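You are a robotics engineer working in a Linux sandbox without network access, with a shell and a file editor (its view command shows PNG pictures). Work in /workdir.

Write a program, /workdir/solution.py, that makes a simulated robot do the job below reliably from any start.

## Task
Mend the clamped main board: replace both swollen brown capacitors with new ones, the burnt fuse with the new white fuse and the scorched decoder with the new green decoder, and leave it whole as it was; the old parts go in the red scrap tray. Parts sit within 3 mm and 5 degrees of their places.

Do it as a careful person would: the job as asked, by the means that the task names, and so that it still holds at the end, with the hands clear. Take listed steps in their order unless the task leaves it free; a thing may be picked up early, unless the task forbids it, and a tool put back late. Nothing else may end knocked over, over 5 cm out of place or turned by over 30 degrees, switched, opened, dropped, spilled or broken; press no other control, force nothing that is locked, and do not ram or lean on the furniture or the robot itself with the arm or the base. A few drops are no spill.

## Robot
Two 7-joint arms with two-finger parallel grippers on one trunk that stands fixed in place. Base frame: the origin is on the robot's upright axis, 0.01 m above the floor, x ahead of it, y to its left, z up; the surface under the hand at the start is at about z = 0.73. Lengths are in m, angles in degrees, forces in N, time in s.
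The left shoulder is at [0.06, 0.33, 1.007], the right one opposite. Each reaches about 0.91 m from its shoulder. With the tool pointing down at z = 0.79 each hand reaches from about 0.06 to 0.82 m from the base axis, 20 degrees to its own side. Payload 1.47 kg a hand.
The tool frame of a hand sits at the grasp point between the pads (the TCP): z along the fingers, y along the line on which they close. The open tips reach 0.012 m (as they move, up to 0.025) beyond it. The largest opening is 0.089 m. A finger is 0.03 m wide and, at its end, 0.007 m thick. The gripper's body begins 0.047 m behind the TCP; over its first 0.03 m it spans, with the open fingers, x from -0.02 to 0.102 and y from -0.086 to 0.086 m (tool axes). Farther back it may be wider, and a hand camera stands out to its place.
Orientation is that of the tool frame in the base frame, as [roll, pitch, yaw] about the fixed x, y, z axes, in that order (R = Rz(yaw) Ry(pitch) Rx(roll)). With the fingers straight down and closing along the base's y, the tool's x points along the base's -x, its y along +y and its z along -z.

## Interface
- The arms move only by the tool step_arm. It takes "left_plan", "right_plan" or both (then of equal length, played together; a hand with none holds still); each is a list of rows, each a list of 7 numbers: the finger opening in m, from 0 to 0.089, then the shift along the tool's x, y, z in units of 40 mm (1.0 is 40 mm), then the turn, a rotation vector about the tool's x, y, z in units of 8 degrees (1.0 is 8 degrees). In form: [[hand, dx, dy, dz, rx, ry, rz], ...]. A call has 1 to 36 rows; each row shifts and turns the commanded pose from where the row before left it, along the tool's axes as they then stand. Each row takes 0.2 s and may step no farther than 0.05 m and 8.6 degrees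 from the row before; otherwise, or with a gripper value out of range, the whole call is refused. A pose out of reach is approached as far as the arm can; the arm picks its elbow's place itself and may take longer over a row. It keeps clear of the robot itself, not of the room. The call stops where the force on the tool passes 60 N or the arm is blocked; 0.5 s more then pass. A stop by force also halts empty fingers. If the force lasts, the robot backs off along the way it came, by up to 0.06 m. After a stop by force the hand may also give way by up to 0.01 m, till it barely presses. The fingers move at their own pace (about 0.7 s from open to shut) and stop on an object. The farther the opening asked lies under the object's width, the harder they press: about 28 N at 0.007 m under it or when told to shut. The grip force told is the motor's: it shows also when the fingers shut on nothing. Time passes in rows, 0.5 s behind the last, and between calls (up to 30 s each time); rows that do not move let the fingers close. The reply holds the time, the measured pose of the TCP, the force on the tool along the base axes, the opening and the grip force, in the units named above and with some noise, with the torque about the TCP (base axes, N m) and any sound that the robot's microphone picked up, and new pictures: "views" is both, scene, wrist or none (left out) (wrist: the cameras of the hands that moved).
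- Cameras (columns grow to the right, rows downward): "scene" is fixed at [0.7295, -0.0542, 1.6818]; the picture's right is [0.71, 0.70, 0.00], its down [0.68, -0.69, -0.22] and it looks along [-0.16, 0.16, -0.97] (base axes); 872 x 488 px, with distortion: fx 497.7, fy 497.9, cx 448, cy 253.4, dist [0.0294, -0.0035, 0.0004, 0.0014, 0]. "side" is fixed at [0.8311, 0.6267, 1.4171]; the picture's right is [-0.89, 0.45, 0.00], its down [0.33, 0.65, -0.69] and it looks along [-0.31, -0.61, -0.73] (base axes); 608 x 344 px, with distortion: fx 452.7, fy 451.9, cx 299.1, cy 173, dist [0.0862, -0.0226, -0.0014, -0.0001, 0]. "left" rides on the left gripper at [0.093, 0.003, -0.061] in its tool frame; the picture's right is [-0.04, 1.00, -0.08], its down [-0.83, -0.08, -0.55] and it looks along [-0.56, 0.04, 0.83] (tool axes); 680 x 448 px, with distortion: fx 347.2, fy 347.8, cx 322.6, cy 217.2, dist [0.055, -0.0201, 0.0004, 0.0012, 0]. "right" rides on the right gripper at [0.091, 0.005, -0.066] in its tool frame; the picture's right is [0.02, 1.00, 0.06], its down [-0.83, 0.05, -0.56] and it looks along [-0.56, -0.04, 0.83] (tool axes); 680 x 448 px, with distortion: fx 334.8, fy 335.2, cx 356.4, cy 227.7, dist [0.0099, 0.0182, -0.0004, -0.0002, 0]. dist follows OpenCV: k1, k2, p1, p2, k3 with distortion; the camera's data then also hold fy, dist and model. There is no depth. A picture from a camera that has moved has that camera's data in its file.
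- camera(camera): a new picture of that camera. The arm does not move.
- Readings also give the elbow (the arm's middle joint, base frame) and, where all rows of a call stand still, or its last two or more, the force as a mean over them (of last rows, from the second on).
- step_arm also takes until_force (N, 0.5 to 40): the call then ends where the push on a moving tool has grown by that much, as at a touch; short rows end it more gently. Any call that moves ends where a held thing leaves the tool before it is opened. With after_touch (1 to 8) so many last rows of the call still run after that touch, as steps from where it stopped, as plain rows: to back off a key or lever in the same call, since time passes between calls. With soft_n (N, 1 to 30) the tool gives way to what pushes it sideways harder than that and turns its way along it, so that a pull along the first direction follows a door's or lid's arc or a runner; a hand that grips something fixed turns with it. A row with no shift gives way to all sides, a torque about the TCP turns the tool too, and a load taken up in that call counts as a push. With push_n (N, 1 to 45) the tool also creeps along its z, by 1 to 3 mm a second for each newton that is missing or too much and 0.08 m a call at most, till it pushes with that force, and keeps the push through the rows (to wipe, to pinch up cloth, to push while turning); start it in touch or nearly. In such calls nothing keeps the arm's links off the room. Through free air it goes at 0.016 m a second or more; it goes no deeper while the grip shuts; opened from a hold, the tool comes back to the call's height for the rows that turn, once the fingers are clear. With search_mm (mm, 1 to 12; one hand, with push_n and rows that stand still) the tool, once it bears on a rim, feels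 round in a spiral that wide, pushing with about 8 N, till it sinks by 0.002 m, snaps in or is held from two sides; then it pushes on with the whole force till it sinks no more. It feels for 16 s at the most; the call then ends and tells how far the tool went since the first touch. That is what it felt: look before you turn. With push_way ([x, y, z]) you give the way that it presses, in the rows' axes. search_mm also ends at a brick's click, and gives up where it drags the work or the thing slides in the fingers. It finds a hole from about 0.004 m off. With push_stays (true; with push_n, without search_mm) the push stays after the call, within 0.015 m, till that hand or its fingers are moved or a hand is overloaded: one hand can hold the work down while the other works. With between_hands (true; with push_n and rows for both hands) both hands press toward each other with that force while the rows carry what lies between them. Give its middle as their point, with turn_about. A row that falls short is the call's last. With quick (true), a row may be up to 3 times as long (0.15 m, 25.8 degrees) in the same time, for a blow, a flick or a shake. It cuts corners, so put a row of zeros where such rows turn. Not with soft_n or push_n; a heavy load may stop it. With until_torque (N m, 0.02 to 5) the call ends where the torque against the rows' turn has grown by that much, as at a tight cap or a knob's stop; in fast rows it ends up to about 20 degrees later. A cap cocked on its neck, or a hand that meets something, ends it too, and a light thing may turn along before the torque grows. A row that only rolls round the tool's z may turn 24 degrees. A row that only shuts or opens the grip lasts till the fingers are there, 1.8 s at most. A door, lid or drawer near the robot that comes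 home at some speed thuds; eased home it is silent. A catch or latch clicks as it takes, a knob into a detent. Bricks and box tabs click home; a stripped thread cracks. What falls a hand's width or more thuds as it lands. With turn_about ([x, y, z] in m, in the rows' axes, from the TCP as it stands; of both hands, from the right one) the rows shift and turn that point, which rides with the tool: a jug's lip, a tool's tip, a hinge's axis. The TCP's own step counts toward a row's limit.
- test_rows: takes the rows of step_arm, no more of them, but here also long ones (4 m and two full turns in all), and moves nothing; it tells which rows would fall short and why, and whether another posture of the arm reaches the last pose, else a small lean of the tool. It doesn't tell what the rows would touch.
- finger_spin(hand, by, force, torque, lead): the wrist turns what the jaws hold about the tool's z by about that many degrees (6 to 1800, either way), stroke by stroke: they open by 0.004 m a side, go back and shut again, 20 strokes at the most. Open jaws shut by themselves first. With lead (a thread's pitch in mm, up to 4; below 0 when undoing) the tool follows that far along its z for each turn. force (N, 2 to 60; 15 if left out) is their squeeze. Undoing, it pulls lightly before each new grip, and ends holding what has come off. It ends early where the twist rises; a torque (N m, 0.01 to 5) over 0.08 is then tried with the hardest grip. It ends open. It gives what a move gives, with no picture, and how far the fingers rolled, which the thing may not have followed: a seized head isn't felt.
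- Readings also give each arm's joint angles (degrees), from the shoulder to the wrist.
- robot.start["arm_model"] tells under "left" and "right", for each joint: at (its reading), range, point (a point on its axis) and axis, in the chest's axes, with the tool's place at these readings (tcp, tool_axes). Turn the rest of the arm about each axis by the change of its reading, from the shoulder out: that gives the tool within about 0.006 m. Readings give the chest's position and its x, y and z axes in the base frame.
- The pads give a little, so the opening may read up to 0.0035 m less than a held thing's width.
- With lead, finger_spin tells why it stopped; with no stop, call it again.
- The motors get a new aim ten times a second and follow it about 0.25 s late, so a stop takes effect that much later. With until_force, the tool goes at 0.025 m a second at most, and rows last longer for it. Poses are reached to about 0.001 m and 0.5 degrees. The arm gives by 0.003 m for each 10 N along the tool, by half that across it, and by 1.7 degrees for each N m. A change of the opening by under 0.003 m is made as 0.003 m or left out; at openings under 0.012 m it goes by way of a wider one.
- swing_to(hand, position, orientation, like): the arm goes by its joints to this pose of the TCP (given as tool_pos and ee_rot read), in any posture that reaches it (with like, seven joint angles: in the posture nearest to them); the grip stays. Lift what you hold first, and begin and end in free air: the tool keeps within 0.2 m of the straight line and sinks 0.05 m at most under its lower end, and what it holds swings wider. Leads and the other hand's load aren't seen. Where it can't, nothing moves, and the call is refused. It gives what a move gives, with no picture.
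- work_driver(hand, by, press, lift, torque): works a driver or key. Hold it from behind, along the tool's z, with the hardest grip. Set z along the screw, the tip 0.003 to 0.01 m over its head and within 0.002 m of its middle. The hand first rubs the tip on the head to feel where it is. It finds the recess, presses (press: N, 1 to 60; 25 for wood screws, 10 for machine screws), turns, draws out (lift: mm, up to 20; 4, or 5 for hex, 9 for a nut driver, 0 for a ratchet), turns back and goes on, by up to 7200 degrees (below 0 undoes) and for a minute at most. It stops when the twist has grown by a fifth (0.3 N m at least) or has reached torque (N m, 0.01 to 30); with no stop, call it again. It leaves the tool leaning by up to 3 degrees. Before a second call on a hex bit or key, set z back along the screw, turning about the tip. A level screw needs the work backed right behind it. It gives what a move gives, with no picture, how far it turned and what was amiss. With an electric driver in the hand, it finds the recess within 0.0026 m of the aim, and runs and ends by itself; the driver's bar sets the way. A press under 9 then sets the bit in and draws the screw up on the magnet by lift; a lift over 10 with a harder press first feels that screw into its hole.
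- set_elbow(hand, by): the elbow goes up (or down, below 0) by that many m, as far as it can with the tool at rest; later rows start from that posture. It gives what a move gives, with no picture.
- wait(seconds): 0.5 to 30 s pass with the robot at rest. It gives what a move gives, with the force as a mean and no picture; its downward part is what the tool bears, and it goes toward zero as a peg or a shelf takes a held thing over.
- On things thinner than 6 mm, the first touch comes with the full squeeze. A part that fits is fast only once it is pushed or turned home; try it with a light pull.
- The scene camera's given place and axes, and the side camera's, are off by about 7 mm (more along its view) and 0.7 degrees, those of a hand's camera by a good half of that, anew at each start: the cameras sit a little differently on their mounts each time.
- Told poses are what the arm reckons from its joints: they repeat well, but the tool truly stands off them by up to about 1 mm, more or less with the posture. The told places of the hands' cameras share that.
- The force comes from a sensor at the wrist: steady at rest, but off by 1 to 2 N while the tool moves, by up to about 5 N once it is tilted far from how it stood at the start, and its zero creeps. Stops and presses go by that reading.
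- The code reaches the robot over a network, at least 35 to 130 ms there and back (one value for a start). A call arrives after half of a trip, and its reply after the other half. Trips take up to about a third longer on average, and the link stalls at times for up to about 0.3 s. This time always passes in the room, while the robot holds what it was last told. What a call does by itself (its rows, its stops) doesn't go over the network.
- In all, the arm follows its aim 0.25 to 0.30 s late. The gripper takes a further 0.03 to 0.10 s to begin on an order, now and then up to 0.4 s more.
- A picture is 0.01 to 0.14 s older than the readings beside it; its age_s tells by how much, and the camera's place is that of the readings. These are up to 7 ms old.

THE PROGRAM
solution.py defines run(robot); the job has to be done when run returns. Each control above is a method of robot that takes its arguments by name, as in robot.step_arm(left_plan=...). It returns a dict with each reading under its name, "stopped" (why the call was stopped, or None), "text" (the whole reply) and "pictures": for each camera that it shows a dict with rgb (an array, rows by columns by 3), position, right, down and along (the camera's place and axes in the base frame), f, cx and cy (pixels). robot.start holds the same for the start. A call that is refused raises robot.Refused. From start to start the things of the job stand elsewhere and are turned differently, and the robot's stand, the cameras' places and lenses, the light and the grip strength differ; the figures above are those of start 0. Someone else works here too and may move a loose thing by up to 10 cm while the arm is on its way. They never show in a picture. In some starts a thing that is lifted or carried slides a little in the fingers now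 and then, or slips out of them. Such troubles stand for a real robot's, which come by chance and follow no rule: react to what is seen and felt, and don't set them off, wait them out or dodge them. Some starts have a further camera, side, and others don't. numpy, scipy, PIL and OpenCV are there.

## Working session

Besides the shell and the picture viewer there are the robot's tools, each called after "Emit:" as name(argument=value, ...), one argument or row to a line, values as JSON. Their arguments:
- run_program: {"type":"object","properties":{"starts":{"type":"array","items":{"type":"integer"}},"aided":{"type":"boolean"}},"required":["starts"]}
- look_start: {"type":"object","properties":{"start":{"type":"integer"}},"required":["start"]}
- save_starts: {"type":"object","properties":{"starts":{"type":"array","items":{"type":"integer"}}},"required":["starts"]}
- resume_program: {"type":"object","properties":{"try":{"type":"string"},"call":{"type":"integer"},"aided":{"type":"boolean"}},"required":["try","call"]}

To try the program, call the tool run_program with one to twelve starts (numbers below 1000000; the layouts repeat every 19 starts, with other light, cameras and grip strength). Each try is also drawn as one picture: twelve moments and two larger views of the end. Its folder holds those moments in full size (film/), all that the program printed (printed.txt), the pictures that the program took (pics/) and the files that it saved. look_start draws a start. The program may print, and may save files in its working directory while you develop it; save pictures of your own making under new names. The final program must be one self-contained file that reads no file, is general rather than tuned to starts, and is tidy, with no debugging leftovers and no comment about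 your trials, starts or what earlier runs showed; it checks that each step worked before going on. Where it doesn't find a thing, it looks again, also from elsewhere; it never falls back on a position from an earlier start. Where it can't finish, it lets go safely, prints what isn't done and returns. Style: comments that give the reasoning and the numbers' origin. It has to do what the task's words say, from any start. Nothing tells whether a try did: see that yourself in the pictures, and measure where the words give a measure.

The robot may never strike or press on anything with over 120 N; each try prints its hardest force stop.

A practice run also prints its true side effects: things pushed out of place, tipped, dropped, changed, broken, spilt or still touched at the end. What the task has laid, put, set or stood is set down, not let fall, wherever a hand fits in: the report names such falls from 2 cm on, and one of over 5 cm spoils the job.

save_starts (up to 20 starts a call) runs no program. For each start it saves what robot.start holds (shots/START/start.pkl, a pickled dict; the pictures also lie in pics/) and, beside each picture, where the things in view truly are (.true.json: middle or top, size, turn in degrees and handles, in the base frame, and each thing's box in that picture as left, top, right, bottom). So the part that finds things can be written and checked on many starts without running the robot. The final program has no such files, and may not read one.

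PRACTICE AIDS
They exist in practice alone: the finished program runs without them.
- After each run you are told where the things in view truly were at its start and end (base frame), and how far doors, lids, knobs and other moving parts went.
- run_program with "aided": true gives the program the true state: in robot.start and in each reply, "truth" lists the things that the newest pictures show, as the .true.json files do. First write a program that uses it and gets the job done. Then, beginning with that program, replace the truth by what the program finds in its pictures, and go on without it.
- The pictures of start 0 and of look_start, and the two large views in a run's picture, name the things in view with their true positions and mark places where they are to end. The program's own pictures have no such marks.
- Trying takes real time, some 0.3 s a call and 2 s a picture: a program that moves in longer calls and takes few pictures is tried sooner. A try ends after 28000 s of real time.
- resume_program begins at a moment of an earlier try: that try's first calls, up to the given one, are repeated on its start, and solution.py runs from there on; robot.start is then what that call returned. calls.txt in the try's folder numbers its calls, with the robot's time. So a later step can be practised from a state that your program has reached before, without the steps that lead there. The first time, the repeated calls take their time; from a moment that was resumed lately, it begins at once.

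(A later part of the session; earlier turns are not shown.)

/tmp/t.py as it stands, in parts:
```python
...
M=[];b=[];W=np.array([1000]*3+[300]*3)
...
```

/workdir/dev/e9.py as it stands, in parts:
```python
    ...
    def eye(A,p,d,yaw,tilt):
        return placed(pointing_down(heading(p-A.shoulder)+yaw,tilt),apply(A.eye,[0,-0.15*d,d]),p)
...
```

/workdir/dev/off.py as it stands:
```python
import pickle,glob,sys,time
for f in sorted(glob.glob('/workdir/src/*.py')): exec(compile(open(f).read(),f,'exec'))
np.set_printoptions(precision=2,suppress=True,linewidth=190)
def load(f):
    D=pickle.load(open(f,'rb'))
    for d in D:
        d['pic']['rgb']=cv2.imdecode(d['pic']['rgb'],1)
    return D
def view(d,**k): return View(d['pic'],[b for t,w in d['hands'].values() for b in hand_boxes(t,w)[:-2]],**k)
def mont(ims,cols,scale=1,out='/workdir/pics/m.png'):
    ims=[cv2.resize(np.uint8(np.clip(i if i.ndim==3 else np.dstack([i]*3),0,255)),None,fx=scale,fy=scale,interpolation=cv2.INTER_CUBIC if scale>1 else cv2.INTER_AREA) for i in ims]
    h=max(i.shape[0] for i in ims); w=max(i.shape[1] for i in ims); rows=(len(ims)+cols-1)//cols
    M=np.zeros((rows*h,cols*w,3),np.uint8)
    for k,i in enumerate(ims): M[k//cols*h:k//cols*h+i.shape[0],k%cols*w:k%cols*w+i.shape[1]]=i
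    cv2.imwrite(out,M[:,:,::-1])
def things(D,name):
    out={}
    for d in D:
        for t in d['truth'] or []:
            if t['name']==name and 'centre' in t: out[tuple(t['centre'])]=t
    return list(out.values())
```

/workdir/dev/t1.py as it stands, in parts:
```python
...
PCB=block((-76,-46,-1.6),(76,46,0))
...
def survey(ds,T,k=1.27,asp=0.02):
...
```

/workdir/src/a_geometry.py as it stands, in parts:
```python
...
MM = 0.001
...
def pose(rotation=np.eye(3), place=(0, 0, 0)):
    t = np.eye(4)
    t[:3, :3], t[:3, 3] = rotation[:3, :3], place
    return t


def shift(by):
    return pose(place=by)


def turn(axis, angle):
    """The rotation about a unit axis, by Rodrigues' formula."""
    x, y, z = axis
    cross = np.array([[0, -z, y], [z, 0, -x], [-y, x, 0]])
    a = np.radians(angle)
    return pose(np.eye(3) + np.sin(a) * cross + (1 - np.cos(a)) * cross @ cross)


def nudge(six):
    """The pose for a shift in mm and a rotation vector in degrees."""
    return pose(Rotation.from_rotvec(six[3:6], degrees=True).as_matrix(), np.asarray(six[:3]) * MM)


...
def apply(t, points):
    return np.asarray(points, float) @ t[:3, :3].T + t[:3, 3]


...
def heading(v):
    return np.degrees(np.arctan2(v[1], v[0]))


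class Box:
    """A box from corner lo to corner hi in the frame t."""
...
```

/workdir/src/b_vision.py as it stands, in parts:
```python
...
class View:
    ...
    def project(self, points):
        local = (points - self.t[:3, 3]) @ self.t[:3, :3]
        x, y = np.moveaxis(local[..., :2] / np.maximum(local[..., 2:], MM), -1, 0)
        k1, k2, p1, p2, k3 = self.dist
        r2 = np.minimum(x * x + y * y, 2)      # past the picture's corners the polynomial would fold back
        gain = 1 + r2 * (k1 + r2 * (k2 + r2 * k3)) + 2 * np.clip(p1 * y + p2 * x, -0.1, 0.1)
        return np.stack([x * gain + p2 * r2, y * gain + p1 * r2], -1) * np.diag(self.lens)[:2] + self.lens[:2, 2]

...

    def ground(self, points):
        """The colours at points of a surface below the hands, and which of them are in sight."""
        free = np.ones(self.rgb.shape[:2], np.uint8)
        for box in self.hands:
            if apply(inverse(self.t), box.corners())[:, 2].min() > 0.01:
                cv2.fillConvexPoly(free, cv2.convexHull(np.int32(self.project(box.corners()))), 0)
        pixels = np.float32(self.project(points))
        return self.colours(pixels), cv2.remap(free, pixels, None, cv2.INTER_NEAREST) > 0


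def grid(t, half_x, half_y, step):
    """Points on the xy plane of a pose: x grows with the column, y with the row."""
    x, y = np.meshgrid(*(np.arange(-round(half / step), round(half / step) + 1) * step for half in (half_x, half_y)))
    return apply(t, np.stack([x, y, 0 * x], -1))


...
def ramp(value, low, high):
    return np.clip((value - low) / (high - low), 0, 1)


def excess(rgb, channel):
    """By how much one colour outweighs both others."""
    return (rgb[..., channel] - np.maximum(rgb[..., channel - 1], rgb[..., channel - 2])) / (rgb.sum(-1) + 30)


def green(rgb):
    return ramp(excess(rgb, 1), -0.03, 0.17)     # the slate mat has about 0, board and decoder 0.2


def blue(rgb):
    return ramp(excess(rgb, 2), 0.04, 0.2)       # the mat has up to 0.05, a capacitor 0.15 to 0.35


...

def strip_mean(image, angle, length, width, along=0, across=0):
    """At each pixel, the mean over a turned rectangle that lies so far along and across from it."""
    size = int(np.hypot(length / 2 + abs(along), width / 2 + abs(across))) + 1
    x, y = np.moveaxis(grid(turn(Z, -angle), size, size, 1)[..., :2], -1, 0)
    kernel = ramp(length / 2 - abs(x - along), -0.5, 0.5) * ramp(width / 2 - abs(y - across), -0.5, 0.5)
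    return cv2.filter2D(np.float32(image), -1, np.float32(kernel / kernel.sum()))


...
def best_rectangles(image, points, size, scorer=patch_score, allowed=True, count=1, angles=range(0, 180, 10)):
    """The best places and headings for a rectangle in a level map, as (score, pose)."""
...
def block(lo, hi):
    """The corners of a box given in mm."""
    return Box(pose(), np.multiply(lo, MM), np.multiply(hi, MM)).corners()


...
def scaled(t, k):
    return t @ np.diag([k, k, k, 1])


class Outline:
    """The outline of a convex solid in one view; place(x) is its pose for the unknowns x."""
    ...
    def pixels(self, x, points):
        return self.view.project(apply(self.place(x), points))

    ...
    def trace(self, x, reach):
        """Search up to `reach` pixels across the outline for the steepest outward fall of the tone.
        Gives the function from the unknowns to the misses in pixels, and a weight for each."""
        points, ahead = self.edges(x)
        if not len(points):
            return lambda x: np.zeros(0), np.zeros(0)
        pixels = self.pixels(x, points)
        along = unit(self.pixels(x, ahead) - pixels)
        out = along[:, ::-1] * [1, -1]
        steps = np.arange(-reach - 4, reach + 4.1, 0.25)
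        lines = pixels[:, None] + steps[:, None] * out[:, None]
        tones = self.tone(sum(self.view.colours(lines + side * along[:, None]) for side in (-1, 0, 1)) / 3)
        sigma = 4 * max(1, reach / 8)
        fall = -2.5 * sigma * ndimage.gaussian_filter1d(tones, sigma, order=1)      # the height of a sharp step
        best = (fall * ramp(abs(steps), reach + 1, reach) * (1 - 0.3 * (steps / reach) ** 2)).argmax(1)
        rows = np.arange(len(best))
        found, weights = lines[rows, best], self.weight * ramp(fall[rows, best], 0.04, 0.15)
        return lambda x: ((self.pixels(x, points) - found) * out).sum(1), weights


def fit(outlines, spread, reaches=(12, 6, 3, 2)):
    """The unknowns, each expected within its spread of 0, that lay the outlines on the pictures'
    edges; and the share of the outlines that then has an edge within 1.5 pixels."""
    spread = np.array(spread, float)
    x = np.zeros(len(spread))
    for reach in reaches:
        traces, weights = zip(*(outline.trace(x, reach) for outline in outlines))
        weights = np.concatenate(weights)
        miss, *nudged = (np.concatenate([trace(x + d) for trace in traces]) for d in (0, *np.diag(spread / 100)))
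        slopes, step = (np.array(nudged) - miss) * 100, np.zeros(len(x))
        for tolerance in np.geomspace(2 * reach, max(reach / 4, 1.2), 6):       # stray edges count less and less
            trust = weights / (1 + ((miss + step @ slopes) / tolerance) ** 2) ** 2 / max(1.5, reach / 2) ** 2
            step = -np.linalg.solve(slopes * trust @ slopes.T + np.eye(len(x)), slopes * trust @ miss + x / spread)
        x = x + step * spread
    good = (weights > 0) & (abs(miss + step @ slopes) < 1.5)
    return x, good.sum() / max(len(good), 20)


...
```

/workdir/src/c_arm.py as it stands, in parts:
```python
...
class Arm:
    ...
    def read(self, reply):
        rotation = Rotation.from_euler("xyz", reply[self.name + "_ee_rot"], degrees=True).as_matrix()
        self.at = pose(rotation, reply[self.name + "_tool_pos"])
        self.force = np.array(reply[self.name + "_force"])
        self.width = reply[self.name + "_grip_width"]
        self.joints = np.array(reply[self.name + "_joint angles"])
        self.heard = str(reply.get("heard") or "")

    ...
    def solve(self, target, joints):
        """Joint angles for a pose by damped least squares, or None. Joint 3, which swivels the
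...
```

```bash
cd /workdir/dev && cat e4.py | head -20 && cat >> off.py <<'EOF'
def old(f):
    r=pickle.load(open(f,'rb')); h=list(r['pictures'])[0]; st=r.get('state',r)
    return dict(cam=h,pic=r['pictures'][h],hands={n:(pose(Rotation.from_euler('xyz',st[n+'_ee_rot'],degrees=True).as_matrix(),st[n+'_tool_pos']),st[n+'_grip_width']) for n in('left','right')})
EOF
python3 - <<'EOF'
from t1 import *
import json
for s in(0,4,7):
    tr=json.load(open(f'../shots/{s}/pics/000_scene.true.json')); tr=tr if isinstance(tr,list) else tr['things']
    B=[t for t in tr if t['name']=='clamped main board'][0]; M=[t for t in tr if t['name']=='slate work mat'][0]; print(B['centre'],B['yaw'],M['size'][0]/0.5,B['foot_top_z'][0]+0.0192*M['size'][0]/0.5)
    out={}
    for h in 'LR':
        ds=[old(f'../runs/005_start{s}/cal{h}{i}.pkl') for i in range(6)]
        c0,c,T1,k,g0,g,F,O,x=survey(ds,pose(turn(Z,B['yaw']),np.add(B['centre'],[0,0,0.005])))
        print('   ',c,T1[:3,3]*1000,round(heading(T1[:3,0]),2),round(k,4),round(92*(1+x[11]),2),round(g,2),np.array([np.median(abs(o.trace(x,2)[0](x))) for o in O]))
        out[ds[0]['cam']]=(c,T1,k)
    pickle.dump(out,open(f'cal_{s}.pkl','wb'))
EOF
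```

```text
def run(robot):
    s=robot.start
    L=Arm(robot,'left'); Rr=Arm(robot,'right')
    B=thing(s,'clamped main board')[0]; b=np.array(B['centre']); by=B['yaw']+90
    Rr.swing([0.45,-0.35,1.0],OUT,like=[0,20,0,110,0,60,0])
    L.swing([0.45,0.3,1.0],OUT,like=[0,20,0,110,0,60,0])
    def cal(A,n,y0):
        for i,(o,yaw,tilt,d,roll) in enumerate([([0,0,0],0,20,0.22,0),([0,0.07,0],0,20,0.17,0),([0,-0.07,0],0,20,0.17,0),([-.04,0,0],-80,10,0.2,15),([-.04,0,0],80,10,0.2,-15),([-0.04,0,0],0,0,0.15,0)]):
            view(A,f'cal{n}{i}',b+o,y0+yaw,tilt,d,roll,floor=b[2]+0.06)
    for A,n,y in((Rr,'R',-0.3),(L,'L',0.35)):
        go(A,[0.42,y,0.81],OUT)
        for g in(89,75,60,45,30,15):
            A.move(g=g/1000,still=1); A.look(f'f{n}{g}')
        go(A,[0.42,y,0.9],OUT,g=0.089)
        cal(A,n,20 if n=='R' else -10); go(A,[0.45,y,1.0],OUT)
    if b[1]<0.08: return
    P=np.array([0.5,-0.04,0.9]); z=unit([0.6,0.8,0])
    for i,y in enumerate(([0.8,-0.6,0],[0,0,1])):
        Rr.move(P,frame(z,y),g=0.021)
        R=rz(-90)@OUT@ry(22)
[0.653, 0.088, 0.756] -84.0 1.258 0.7621536
    [-3.03 -4.6   3.41 -0.11 -0.23  0.46] [652.39  88.07 760.96] -83.97 1.2568 91.43 0.84 [0.25 0.25 0.25 0.5  0.5  0.25]
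    [ 1.68  1.13  8.77 -0.33  0.12  0.42] [652.7   88.55 761.66] -83.97 1.2587 91.39 0.91 [0.25 0.25 0.25 0.38 0.5  0.75]
[0.617, -0.026, 0.768] -92.0 1.284 0.7746528
    [ 0.61  3.99  4.53  0.15 -0.48 -0.32] [617.73 -25.98 773.88] -92.43 1.2829 91.56 0.85 [0.25 0.25 0.25 0.25 0.5  0.25]
    [-2.48 -1.21 -6.05 -0.04 -0.41 -0.19] [617.58 -24.87 775.  ] -92.34 1.2846 91.62 0.88 [0.25 0.5  0.5  0.25 0.25 0.75]
[0.647, -0.039, 0.767] -87.0 1.298 0.7729216
    [ 0.18  4.37  7.15 -0.72 -0.1  -0.  ] [647.61 -39.18 772.61] -86.77 1.3002 91.43 0.79 [0.5  0.25 0.25 0.25 0.25 0.5 ]
    [ 2.84 -2.98  5.07 -0.4  -0.11  0.01] [646.68 -38.71 772.47] -86.82 1.2976 91.52 0.84 [0.25 0.25 0.25 0.25 0.25 0.25]
```

```bash
cd /workdir/dev && cat > t2.py <<'EOF'
from t1 import *
import t1
for s in(0,4,7):
  cal=pickle.load(open(f'cal_{s}.pkl','rb'))
  for th in(0.01,0.8,1.6,2.4,3.2):
    t1.PCB=block((-76,-45.8,-th),(76,45.8,0)); o=[]
    for h in'LR':
        ds=[old(f'../runs/005_start{s}/cal{h}{i}.pkl') for i in range(6)]
        c0,c,T1,k,g0,g,F,O,x=survey(ds,cal['left'][1]); r=[a.trace(x,3) for a in O]; m=np.concatenate([f(x)[w>0.5] for f,w in r])
        o+=[round(T1[2,3]*1000,1),round(k,4),round(g,2),round(np.mean(np.minimum(abs(m),1.5)),3),round(np.mean(m[abs(m)<1.5]),2),'|']
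    print(s,th,*o)
t1.PCB=PCB=block((-76,-45.8,-1.6),(76,45.8,0))
cal=pickle.load(open('cal_0.pkl','rb')); ims=[]
def refit(n):
    d=old(n); c,T,k=cal[d['cam']]; v=view(d,correction=c); pl=lambda x:scaled(T@nudge([*x[:3],0,0,x[3]]),k)
    o=Outline(v,PCB,green,pl); x,g=fit([o],[8,8,0.5,3],(30,20,12,6,3,2)); print(n,x,g); return v,pl(x),o,x
def patch(v,t,c,hx,hy,step=0.1):
    P=grid(t@shift(np.array(c)*MM),hx*MM,hy*MM,step*MM); im=np.uint8(np.clip(v.ground(P)[0],0,255))
    for u in range(-hx,hx+1,2):
        for w in range(-hy,hy+1,2): cv2.circle(im,(round((u+hx)/step),round((w+hy)/step)),2 if u==0 or w==0 else 1,(255,0,0) if u%10==0 and w%10==0 else (0,255,255),-1)
    return im[::-1]
v,t,o,x=refit('../runs/004_start0/clip0.pkl'); ims+=[patch(v,t,(-50,-21.2,6.3),24,16),patch(v,t,(36.3,13.3,6.3),24,16)]
v,t,o,x=refit('../runs/004_start0/fuse_b.pkl'); ims+=[patch(v,t,(-50,-21.2,6.3),24,16),patch(v,t,(36.3,13.3,6.3),24,16)]
v,t,o,x=refit('../runs/004_start0/fuse0.pkl'); ims+=[patch(v,t,(-1.5,-29,7.6),24,16)]
v,t,o,x=refit('../runs/004_start0/fuse1.pkl'); ims+=[patch(v,t,(-1.5,-29,7.6),24,16)]
v,t,o,x=refit('../runs/004_start0/calL0.pkl'); ims+=[patch(v,t,(36.3,13.3,27.3),24,18),patch(v,t,(-50,22.5,28.4),24,16)]
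mont(ims,4,1)
EOF
python3 t2.py
```

```text
0 0.01 760.8 1.2573 0.84 0.329 0.01 | 761.6 1.2591 0.9 0.353 -0.02 |
0 0.8 760.9 1.2569 0.84 0.333 0.01 | 761.6 1.259 0.91 0.352 -0.03 |
0 1.6 761.0 1.2567 0.84 0.343 0.02 | 761.7 1.2587 0.91 0.35 -0.02 |
0 2.4 761.0 1.2565 0.83 0.354 0.01 | 761.7 1.2584 0.91 0.356 -0.01 |
0 3.2 761.1 1.2562 0.83 0.368 0.02 | 761.8 1.2582 0.91 0.369 0.0 |
4 0.01 773.7 1.2838 0.84 0.355 -0.02 | 774.8 1.2855 0.88 0.478 -0.05 |
4 0.8 773.8 1.2835 0.84 0.368 -0.04 | 774.9 1.2852 0.87 0.481 -0.05 |
4 1.6 773.9 1.283 0.84 0.375 -0.02 | 775.0 1.2846 0.88 0.488 -0.04 |
4 2.4 773.9 1.2828 0.83 0.386 -0.02 | 775.1 1.2844 0.87 0.495 -0.05 |
4 3.2 774.0 1.2823 0.83 0.399 -0.01 | 775.2 1.284 0.87 0.524 -0.05 |
7 0.01 772.4 1.301 0.8 0.326 -0.03 | 772.3 1.2983 0.84 0.296 -0.01 |
7 0.8 772.5 1.3005 0.79 0.323 -0.01 | 772.4 1.298 0.84 0.297 -0.0 |
7 1.6 772.6 1.3001 0.78 0.328 -0.01 | 772.5 1.2976 0.84 0.3 0.01 |
7 2.4 772.7 1.2996 0.79 0.354 -0.0 | 772.5 1.2974 0.84 0.318 0.01 |
7 3.2 772.8 1.2994 0.78 0.377 0.0 | 772.6 1.2972 0.84 0.329 0.02 |
../runs/004_start0/clip0.pkl [ 5.28 -3.05 -0.01 -0.74] 0.18840579710144928
../runs/004_start0/fuse_b.pkl [ 1.98 -7.03 -0.    3.74] 0.27692307692307694
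../runs/004_start0/fuse0.pkl [ 1.78 -4.64  0.   -4.23] 0.3877551020408163
../runs/004_start0/fuse1.pkl [ 2.63 -3.36  0.4  -6.61] 0.6363636363636364
../runs/004_start0/calL0.pkl [0.25 0.07 0.22 0.01] 0.9444444444444444
```

View /workdir/pics/m.png

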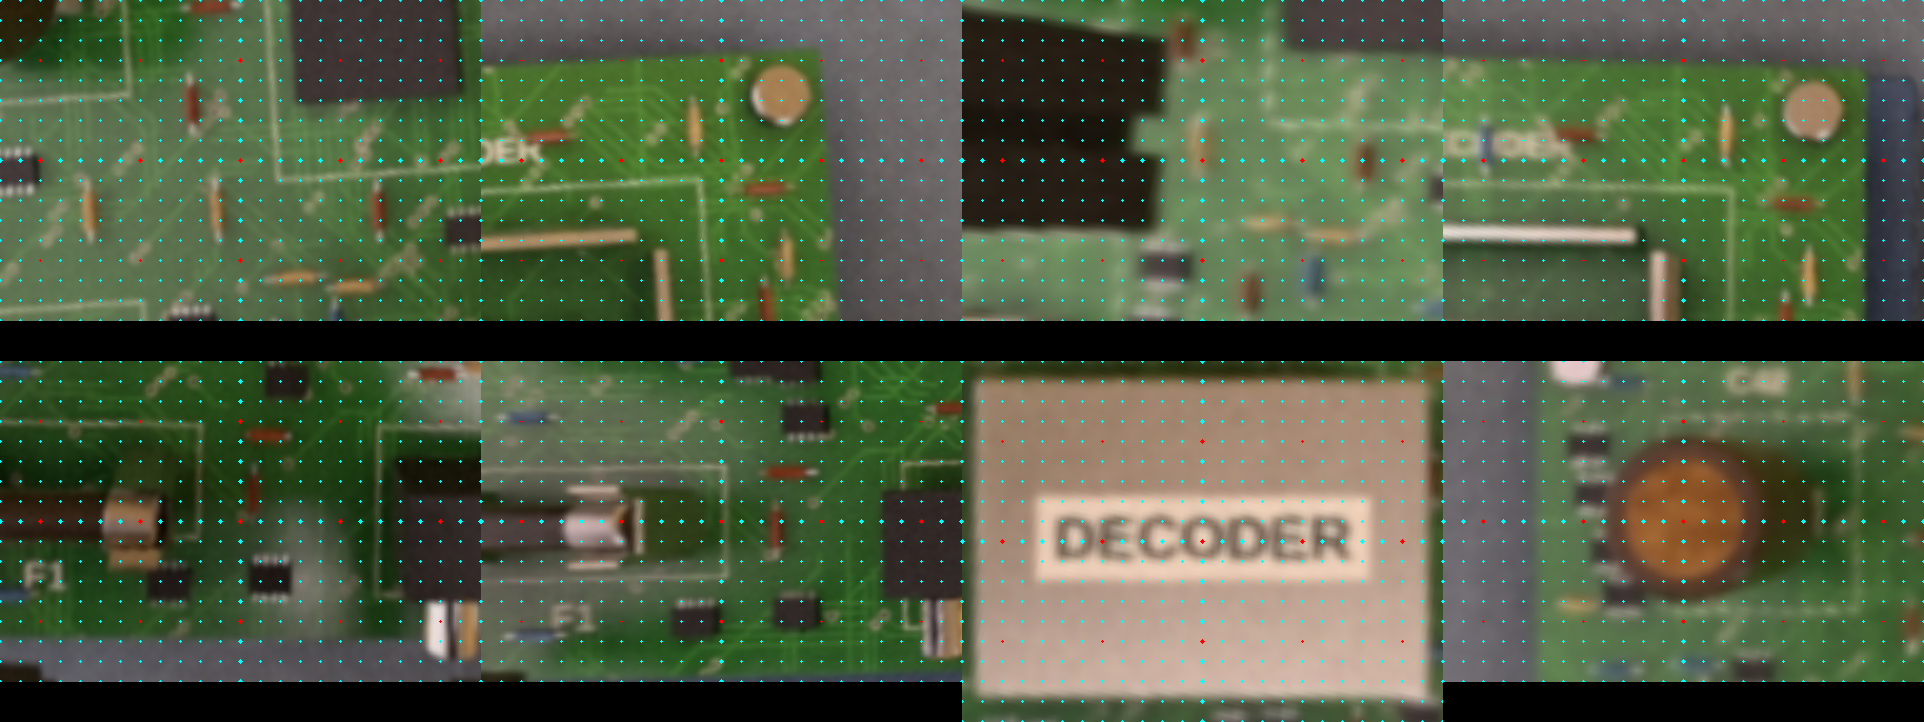

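```bash
cd /workdir && python3 - <<'EOF'
s=open('src/b_vision.py').read()
s=s.replace('''    good = (weights > 0) & (abs(miss + step @ slopes) < 1.5)
    return x, good.sum() / max(len(good), 20)
''','''    good = (weights > 0) & (abs(miss + step @ slopes) < 2)
    borne_out, in_all = (slopes * share @ slopes.T + 4 * np.eye(len(x)) for share in (good, 1))
    return x, min(np.linalg.eigvals(np.linalg.solve(in_all, borne_out)).real.min(), good.sum() / 30)
''').replace('''edges; and the share of the outlines that then has an edge within 1.5 pixels."""''','''edges. Also gives the support: the share of the outlines that then has an edge within 2 pixels,
    taken for the direction in which that is worst, so two matching long sides don't hide a slip."""''')
open('src/b_vision.py','w').write(s)
s=open('dev/t2.py').read()
s=s[:s.index('for s in(0,4,7)')]+s[s.index('t1.PCB=PCB='):]
s=s.replace("-45.8,-1.6","-45.8,-0.5").replace("v=view(d,correction=c); pl=","""v=view(d,correction=c)
    P=grid(shift(T[:3,3]),0.2,0.2,0.003); col,seen=v.ground(P); T=best_rectangles((ramp(green(col),0.3,0.6)-0.3)*seen,P,(0.152*k,0.0916*k),angles=range(180,360,3))[0][1]
    pl=""").replace("(30,20,12,6,3,2)","(20,12,6,3,2)")
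open('dev/t2.py','w').write(s)
EOF
cd dev && python3 t2.py
```

```text
../runs/004_start0/clip0.pkl [-0.85 -1.05  0.38 -0.48] 0.18259054815189768
../runs/004_start0/fuse_b.pkl [0.02 0.72 0.29 0.05] 0.9052658516550557
../runs/004_start0/fuse0.pkl [-1.39  0.78 -0.01 -1.43] 0.766940958882162
../runs/004_start0/fuse1.pkl [0.95 0.17 0.63 0.71] 0.6518892146684786
../runs/004_start0/calL0.pkl [0.26 0.07 0.22 0.04] 0.8700767537063192
```

View /workdir/pics/m.png

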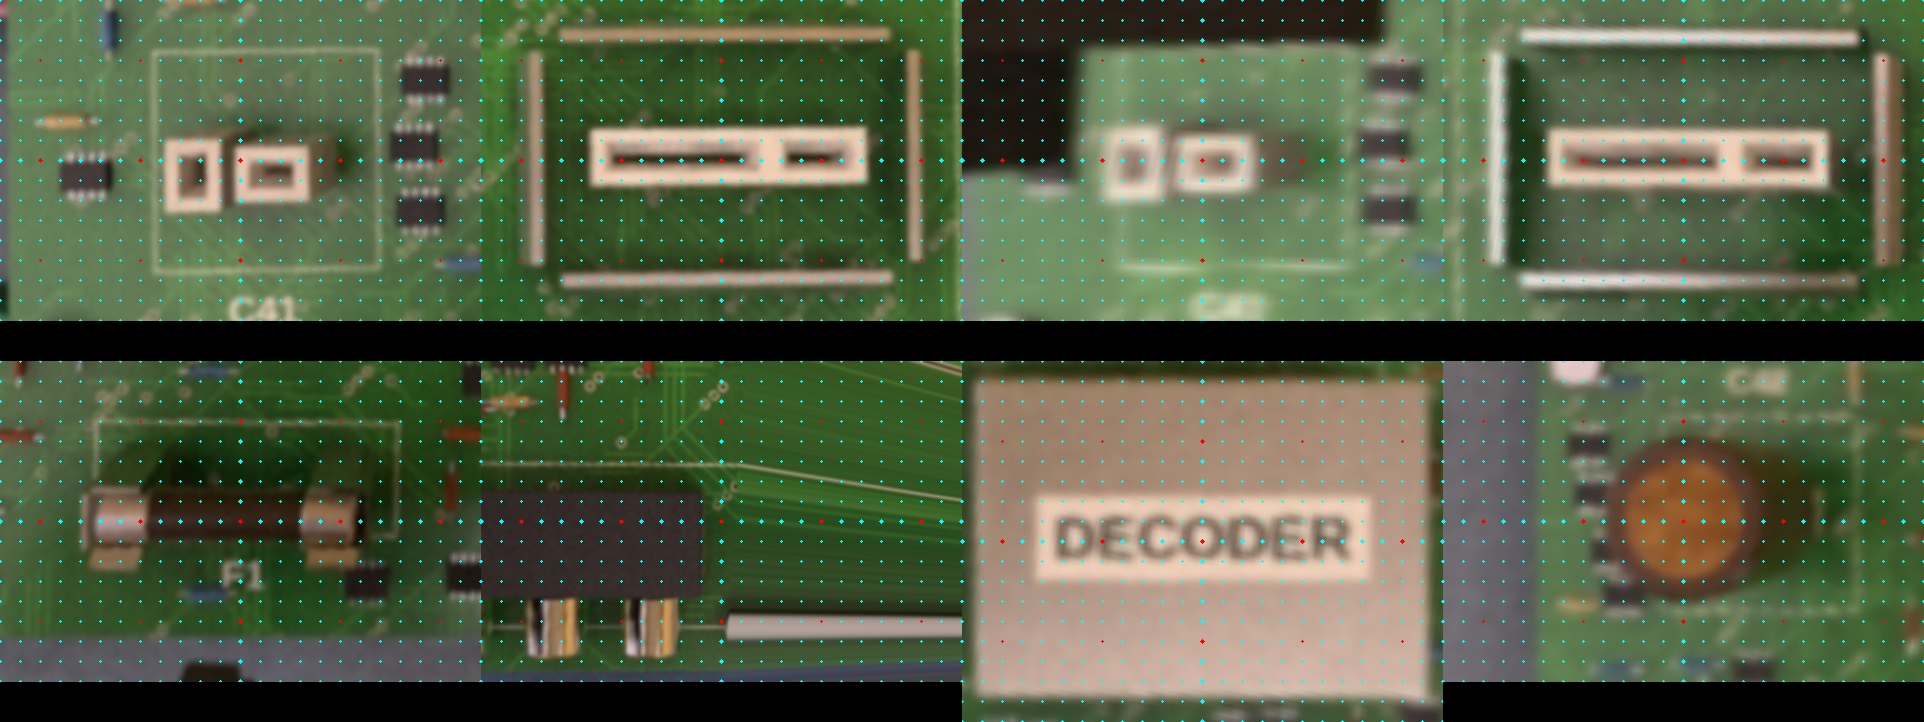

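```bash
cd /workdir/dev && cat > t3.py <<'EOF'
from t1 import *
ims=[]
for f in sorted(glob.glob('../runs/011*/data.pkl')):
    D=load(f); cal=pickle.load(open('cal_%s.pkl'%f.split('/')[2],'rb'))
    for name in('new blue capacitor','new green decoder','new white fuse'):
        for d in D:
            if not d['tag'].startswith(name.split()[-1]): continue
            v=view(d,correction=cal[d['cam']][0]); c=things(D[:1],name)[int(d['tag'][-2])]
            P=grid(pose(turn(Z,c['yaw']),c['centre']),0.03,0.03,0.00025); ims.append(v.ground(P)[0][::-1])
mont(ims,8,1)
EOF
python3 t3.py
```

```text
(no output)
```

View /workdir/pics/m.png

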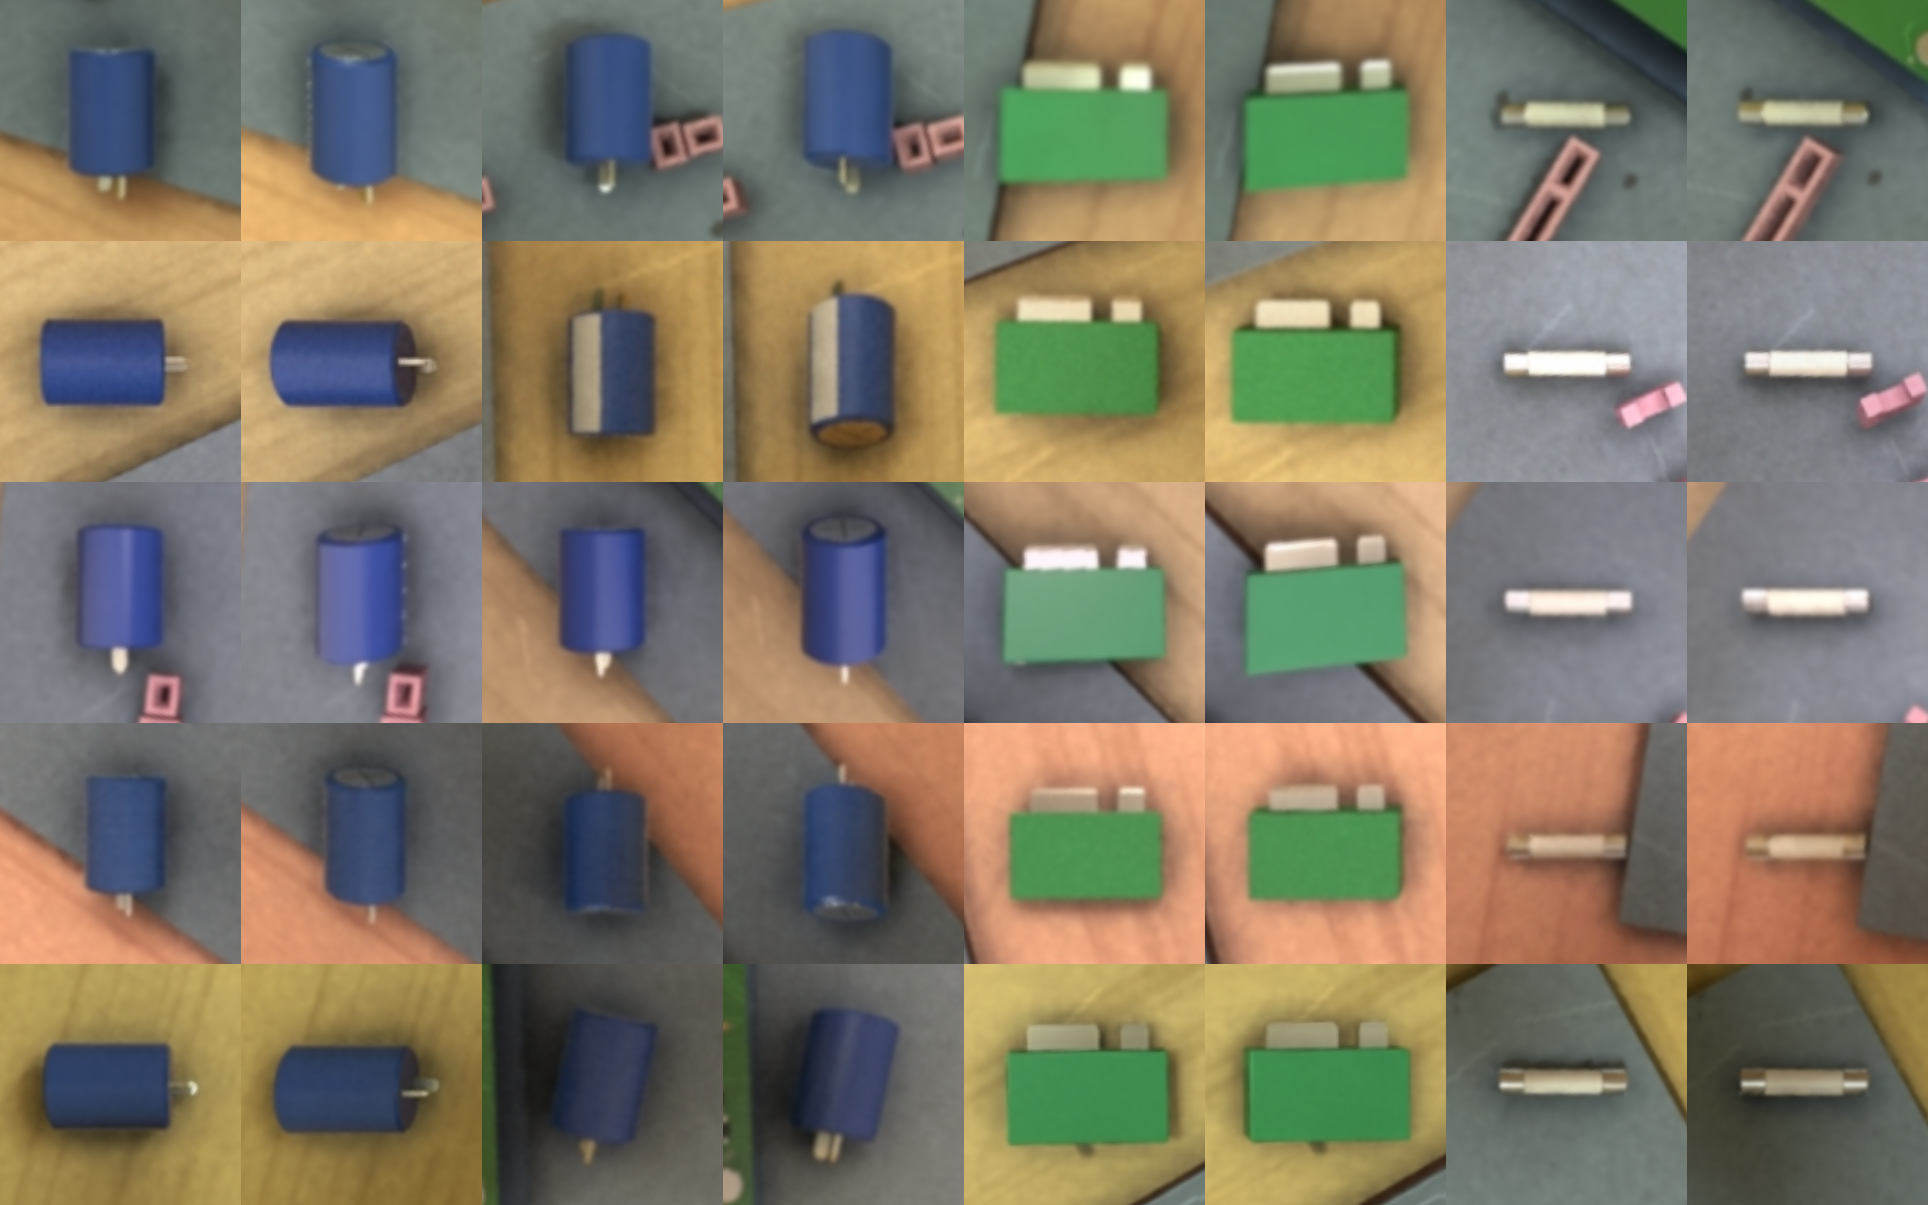

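```bash
cd /workdir && python3 - <<'EOF'
s=open('src/b_vision.py').read()
s=s.replace('''def strip_mean(''','''def any_colour(rgb):
    """For bare metal, which may look brighter or darker than what is behind it: three tones."""
    return np.log(rgb + 15) / np.sqrt(3)


def strip_mean(''')
s=s.replace('''        fall = -2.5 * sigma * ndimage.gaussian_filter1d(tones, sigma, order=1)      # the height of a sharp step
''','''        fall = -2.5 * sigma * ndimage.gaussian_filter1d(tones, sigma, 1, order=1)      # the height of a sharp step
        if fall.ndim == 3:
            fall = np.linalg.norm(fall, axis=2)
''')
s+='''

# ---------------------------------------------------------------- printed surfaces

def detail(rgb, seen):
    """The fine detail of a map, with the same contrast in glare as in shade."""
    image = cv2.GaussianBlur(rgb.mean(-1), (0, 0), 0.8)
    seen = cv2.erode(np.float32(seen), np.ones((5, 5)))

    def around(values, sigma):
        return cv2.GaussianBlur(values * seen, (0, 0), sigma) / (cv2.GaussianBlur(seen, (0, 0), sigma) + 1e-3)

    fine = image - around(image, 3)
    return np.clip(fine / np.sqrt(around(fine ** 2, 8) + 4), -2.5, 2.5) * seen


class Print:
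    """What is printed on a flat surface, as the first pictures showed it, to find it again by."""

    STEP = 0.4 * MM

    def __init__(self, sightings, half_x, half_y, behind=()):
        self.points = grid(pose(), half_x, half_y, self.STEP)
        images, seen = zip(*(self.map(view, apply(t, self.points), behind) for view, t in sightings))
        self.image = np.float32(np.sum(images, 0) / np.maximum(np.sum(seen, 0), 1))

    @staticmethod
    def map(view, points, behind):
        rgb, seen = view.ground(points, behind)
        return detail(rgb, seen), seen

    def search(self, view, t, distance, angles, behind=()):
        """The pose, within a distance of t and turned by one of the angles, at which it matches best."""
        radius = np.linalg.norm(self.points[0, 0])
        points = grid(t, distance + radius, distance + radius, self.STEP)
        image = self.map(view, points, behind)[0]

        def match(image, angle, *_):
            turned = np.float32(grid(turn(Z, -angle), radius, radius, self.STEP) - self.points[0, 0]) / self.STEP
            return cv2.filter2D(image, -1, cv2.remap(self.image, turned[..., 0], turned[..., 1], cv2.INTER_LINEAR),
                                borderType=cv2.BORDER_CONSTANT)

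        return t @ best_rectangles(image, grid(pose(), *[distance + radius] * 2, self.STEP), (1, 1), match,
                                   angles=angles)[0][1]


class Patches:
    """A print in one view, matched square by square; it is fitted like an Outline. Squares count
    less the farther they are from the focus, so that the fit is best there."""

    def __init__(self, view, printed, place, focus=(0, 0, 0), behind=()):
        self.view, self.printed, self.place, self.focus, self.behind = view, printed, place, focus, behind

    def trace(self, x, reach):
        known, (half_x, half_y, _), step = self.printed.image, self.printed.points[-1, -1], Print.STEP
        half, margin = min(16, len(known) // 2 - 1), reach + 2
        image, seen = Print.map(self.view, grid(self.place(x), half_x + margin * step, half_y + margin * step, step),
                                self.behind)
        points, found, weights = [], [], []
        for row, column in itertools.product(*(range(half, n - half, min(20, n // 10 + 1)) for n in known.shape)):
            square = known[row - half:row + half + 1, column - half:column + half + 1]
            window = np.s_[row - half:row + half + 2 * margin + 1, column - half:column + half + 2 * margin + 1]
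            if seen[window].mean() < 0.8 or square.std() < 0.4:
                continue
            likeness = cv2.matchTemplate(image[window], square, cv2.TM_CCOEFF_NORMED)
            _, best, _, (u, v) = cv2.minMaxLoc(likeness[1:-1, 1:-1])
            peak = [at + 1 - margin + (a - c) / (2 * (a + c - 2 * b) - 1e-6)          # the top of a parabola
                    for at, (a, b, c) in ((u, likeness[v + 1, u:u + 3]), (v, likeness[v:v + 3, u + 1]))]
            point = self.printed.points[row, column]
            points.append(point)
            found.append(point + np.r_[np.clip(peak, -margin, margin), 0] * step)
            weights.append(2 * ramp(best, 0.45, 0.7) / (1 + (np.linalg.norm((point - self.focus)[:2]) / 0.04) ** 2))
        points = np.reshape(points, (-1, 3))
        pixels = self.view.project(apply(self.place(x), np.reshape(found, (-1, 3))))
        return lambda x: (self.view.project(apply(self.place(x), points)) - pixels).ravel(), np.repeat(weights, 2)
'''
s=s.replace('''    def ground(self, points):
        """The colours at points of a surface below the hands, and which of them are in sight."""
        free = np.ones(self.rgb.shape[:2], np.uint8)
        for box in self.hands:''','''    def ground(self, points, boxes=()):
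        """The colours on a grid that lies behind the hands and boxes, and which points are in sight."""
        free = np.ones(self.rgb.shape[:2], np.uint8)
        for box in (*self.hands, *boxes):''')
s=s.replace("    return ramp(excess(rgb, 2), 0.04, 0.2) ","    return ramp(excess(rgb, 2), 0.02, 0.2) ")
open('src/b_vision.py','w').write(s)
EOF
cd dev && cat > t4.py <<'EOF'
from t1 import *
import t1
t1.PCB=PCB=block((-76,-45.8,-0.5),(76,45.8,0))
def tall(T,k): return [Box(T,np.array(lo)*MM*k,np.array(hi)*MM*k) for lo,hi in(((-59,-31,0),(-41,-12,29)),((-59,13,0),(-41,32,29)),((13,-3,0),(60,30,28)),((-16,-34,0),(13,-24,11)),((32,-44,0),(68,-25,11)))]
cal=pickle.load(open('cal_0.pkl','rb')); S=[]
for h,n in(('L','left'),('R','right')):
    c,T,k=cal[n]; S+=[(view(old(f'../runs/005_start0/cal{h}{i}.pkl'),correction=c),scaled(T,k)) for i in range(6)]
t0=time.time(); PR=Print(S,0.074,0.044,tall(T,k)); print(time.time()-t0)
def refit(n,focus):
    d=old(n); c,T,k=cal[d['cam']]; v=view(d,correction=c); t0=time.time()
    T=scaled(PR.search(v,scaled(T,k),0.04,range(-16,17,2)),1/k); t1_=time.time()
    pl=lambda x:scaled(T@nudge(x),k)
    x,g=fit([Patches(v,PR,pl,np.array(focus)*MM,tall(T,k))],[3,3,1.5,.2,.2,2],(8,3,2)); print(n[-12:],x,round(g,2),pl(x)[:3,3]*1000,round(heading(pl(x)[:3,0]),2),round(t1_-t0,2),round(time.time()-t1_,2)); return v,pl(x)
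def patch(n,c,hx=24,hy=16,step=0.1):
    v,t=refit(n,c)
    P=grid(t@shift(np.array(c)*MM),hx*MM,hy*MM,step*MM); im=np.uint8(np.clip(v.ground(P)[0],0,255))
    for u in range(-hx,hx+1,2):
        for w in range(-hy,hy+1,2): cv2.circle(im,(round((u+hx)/step),round((w+hy)/step)),2 if u==0 or w==0 else 1,(255,0,0) if u%10==0 and w%10==0 else (0,255,255),-1)
    return im[::-1]
R='../runs/004_start0/%s.pkl'
ims=[patch(R%n,(-50,-21.5,5.5)) for n in('clip0','fuse_b','cap1_b','sock1')]+[patch(R%n,(36.3,13.3,5.5)) for n in('clip0','fuse_b','sock0','slot0')]+[patch(R%n,(-1.5,-29,7.6)) for n in('fuse0','fuse1','cap0_a')]+[PR.image[::-1]*50+128]
mont(ims,4,1)
EOF
python3 t4.py
```

```text
0.13744091987609863
t0/clip0.pkl [ 0.66 -0.42  3.66 -0.06  0.15  1.09] 0.75 [617.92 109.02 764.62] -80.88 0.52 0.1
0/fuse_b.pkl [ 1.18 -0.25  2.68 -0.05  0.09  1.18] 0.53 [617.01 109.93 763.65] -80.79 0.47 0.07
0/cap1_b.pkl [-0.64  1.71  2.48 -0.04  0.05 -0.9 ] 0.61 [647.3  109.78 763.44] -88.88 0.49 0.09
t0/sock1.pkl [ 0.9   0.89  4.4  -0.06  0.13 -0.78] 0.98 [617.83 108.35 765.37] -80.75 0.48 0.09
t0/clip0.pkl [ 0.57 -0.38  2.85 -0.02  0.11  1.14] 0.73 [617.95 109.12 763.81] -80.84 0.54 0.12
0/fuse_b.pkl [ 2.12 -0.24  2.9   0.01  0.09  1.16] 0.77 [617.15 109.   763.86] -80.81 0.5 0.09
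t0/sock0.pkl [-0.56  0.73  2.41 -0.    0.02 -0.9 ] 0.75 [618.03 108.81 763.37] -80.87 0.46 0.08
t0/slot0.pkl [ 1.62  0.6   3.13 -0.03  0.06 -0.96] 0.53 [617.51 109.09 764.09] -80.93 0.46 0.07
t0/fuse0.pkl [ 0.29  0.56  3.94 -0.08  0.15  0.52] 0.93 [649.02 110.62 764.9 ] -89.46 0.46 0.08
t0/fuse1.pkl [ 1.13 -0.62  2.7  -0.    0.03  0.17] 0.35 [648.78 110.38 763.66] -89.8 0.48 0.06
0/cap0_a.pkl [-0.07  0.34  0.55 -0.03  0.02 -0.39] 0.83 [651.16  88.51 761.52] -84.36 0.49 0.09
```

View /workdir/pics/m.png

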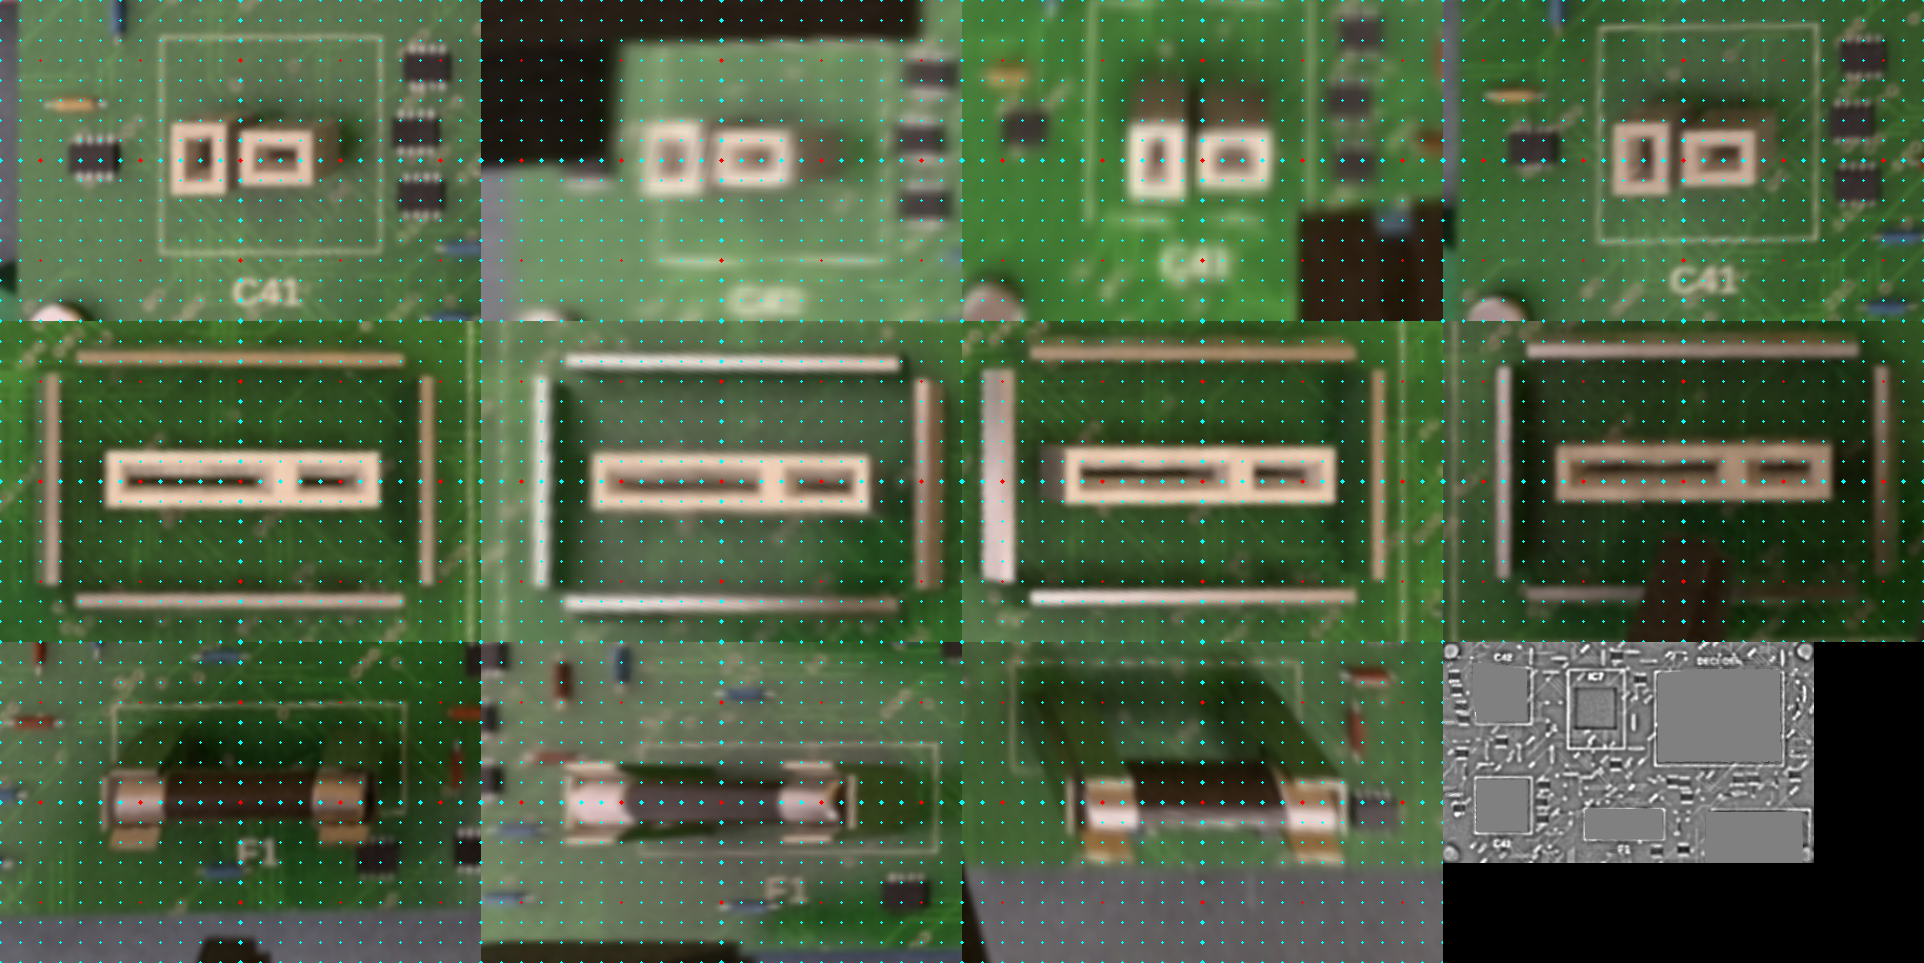

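```bash
cd /workdir/dev && sed -e 's/\[3,3,1.5,.2,.2,2\]/[3,3,5,3,3,2]/' -e '/^ims=/,$d' t4.py > t4b.py && cat >> t4b.py <<'EOF'
for n in('clip0','fuse_b','cap1_b','sock1','sock0','slot0','fuse0','cap0_a','cap0_b','dec_b','cover_b','olddec0','olddec1','calL1','calL5','calR5'): refit(R%n,(0,0,0))
EOF
python3 t4b.py
```

```text
0.13647079467773438
t0/clip0.pkl [ 0.71 -0.39  2.78 -0.16  1.71  1.07] 1.0 [617.96 108.98 763.74] -80.91 0.53 0.1
0/fuse_b.pkl [ 1.54 -0.27  2.28 -0.24  1.82  1.07] 1.0 [617.04 109.57 763.24] -80.91 0.46 0.09
0/cap1_b.pkl [-0.8   2.72  3.4  -0.72  1.65 -1.45] 0.41 [648.31 109.99 764.37] -89.43 0.47 0.09
t0/sock1.pkl [ 0.92  0.86  3.51 -0.28  1.56 -0.86] 0.97 [617.81 108.32 764.48] -80.84 0.49 0.09
t0/sock0.pkl [-0.66  0.81  3.04 -0.36  1.38 -0.95] 1.0 [618.09 108.92 764.  ] -80.93 0.46 0.08
t0/slot0.pkl [ 2.02  0.79  3.25 -0.49  1.8  -0.9 ] 0.53 [617.78 108.73 764.21] -80.88 0.46 0.07
t0/fuse0.pkl [ 0.27  0.56  3.15 -0.74  1.72  0.54] 1.0 [649.02 110.64 764.11] -89.44 0.51 0.08
0/cap0_a.pkl [-0.09  0.36  0.54 -0.37  0.4  -0.5 ] 0.83 [651.18  88.54 761.5 ] -84.48 0.53 0.09
0/cap0_b.pkl [-0.62 -0.47 -0.42  0.36 -0.23  0.38] 0.02 [635.08 147.57 760.54] -89.59 0.57 0.09
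t0/dec_b.pkl [ 0.01  0.02  0.29 -0.17 -0.09 -0.37] 0.56 [650.86  88.4  761.25] -84.34 0.53 0.1
/cover_b.pkl [ 0.1   0.31  0.21 -0.15 -0.03 -0.24] 0.47 [651.16  88.34 761.17] -84.21 0.51 0.09
/olddec0.pkl [ 0.06  0.03  0.21 -0.28  0.03 -0.27] 1.0 [651.87  88.46 761.18] -84.24 0.5 0.1
/olddec1.pkl [ 0.09  0.01  0.24 -0.17  0.18 -0.24] 1.0 [651.85  88.42 761.2 ] -84.21 0.49 0.1
t0/calL1.pkl [-0.32 -0.12  0.35 -0.57  0.09 -0.04] 0.86 [652.29  87.87 761.32] -84.01 0.53 0.11
t0/calL5.pkl [ 0.05 -0.15 -0.28 -0.24  0.1  -0.02] 1.0 [652.25  88.   760.68] -83.99 0.54 0.09
t0/calR5.pkl [ 0.12  0.35  0.1  -0.11  0.22 -0.02] 1.0 [652.57  88.41 761.76] -83.98 0.52 0.08
```

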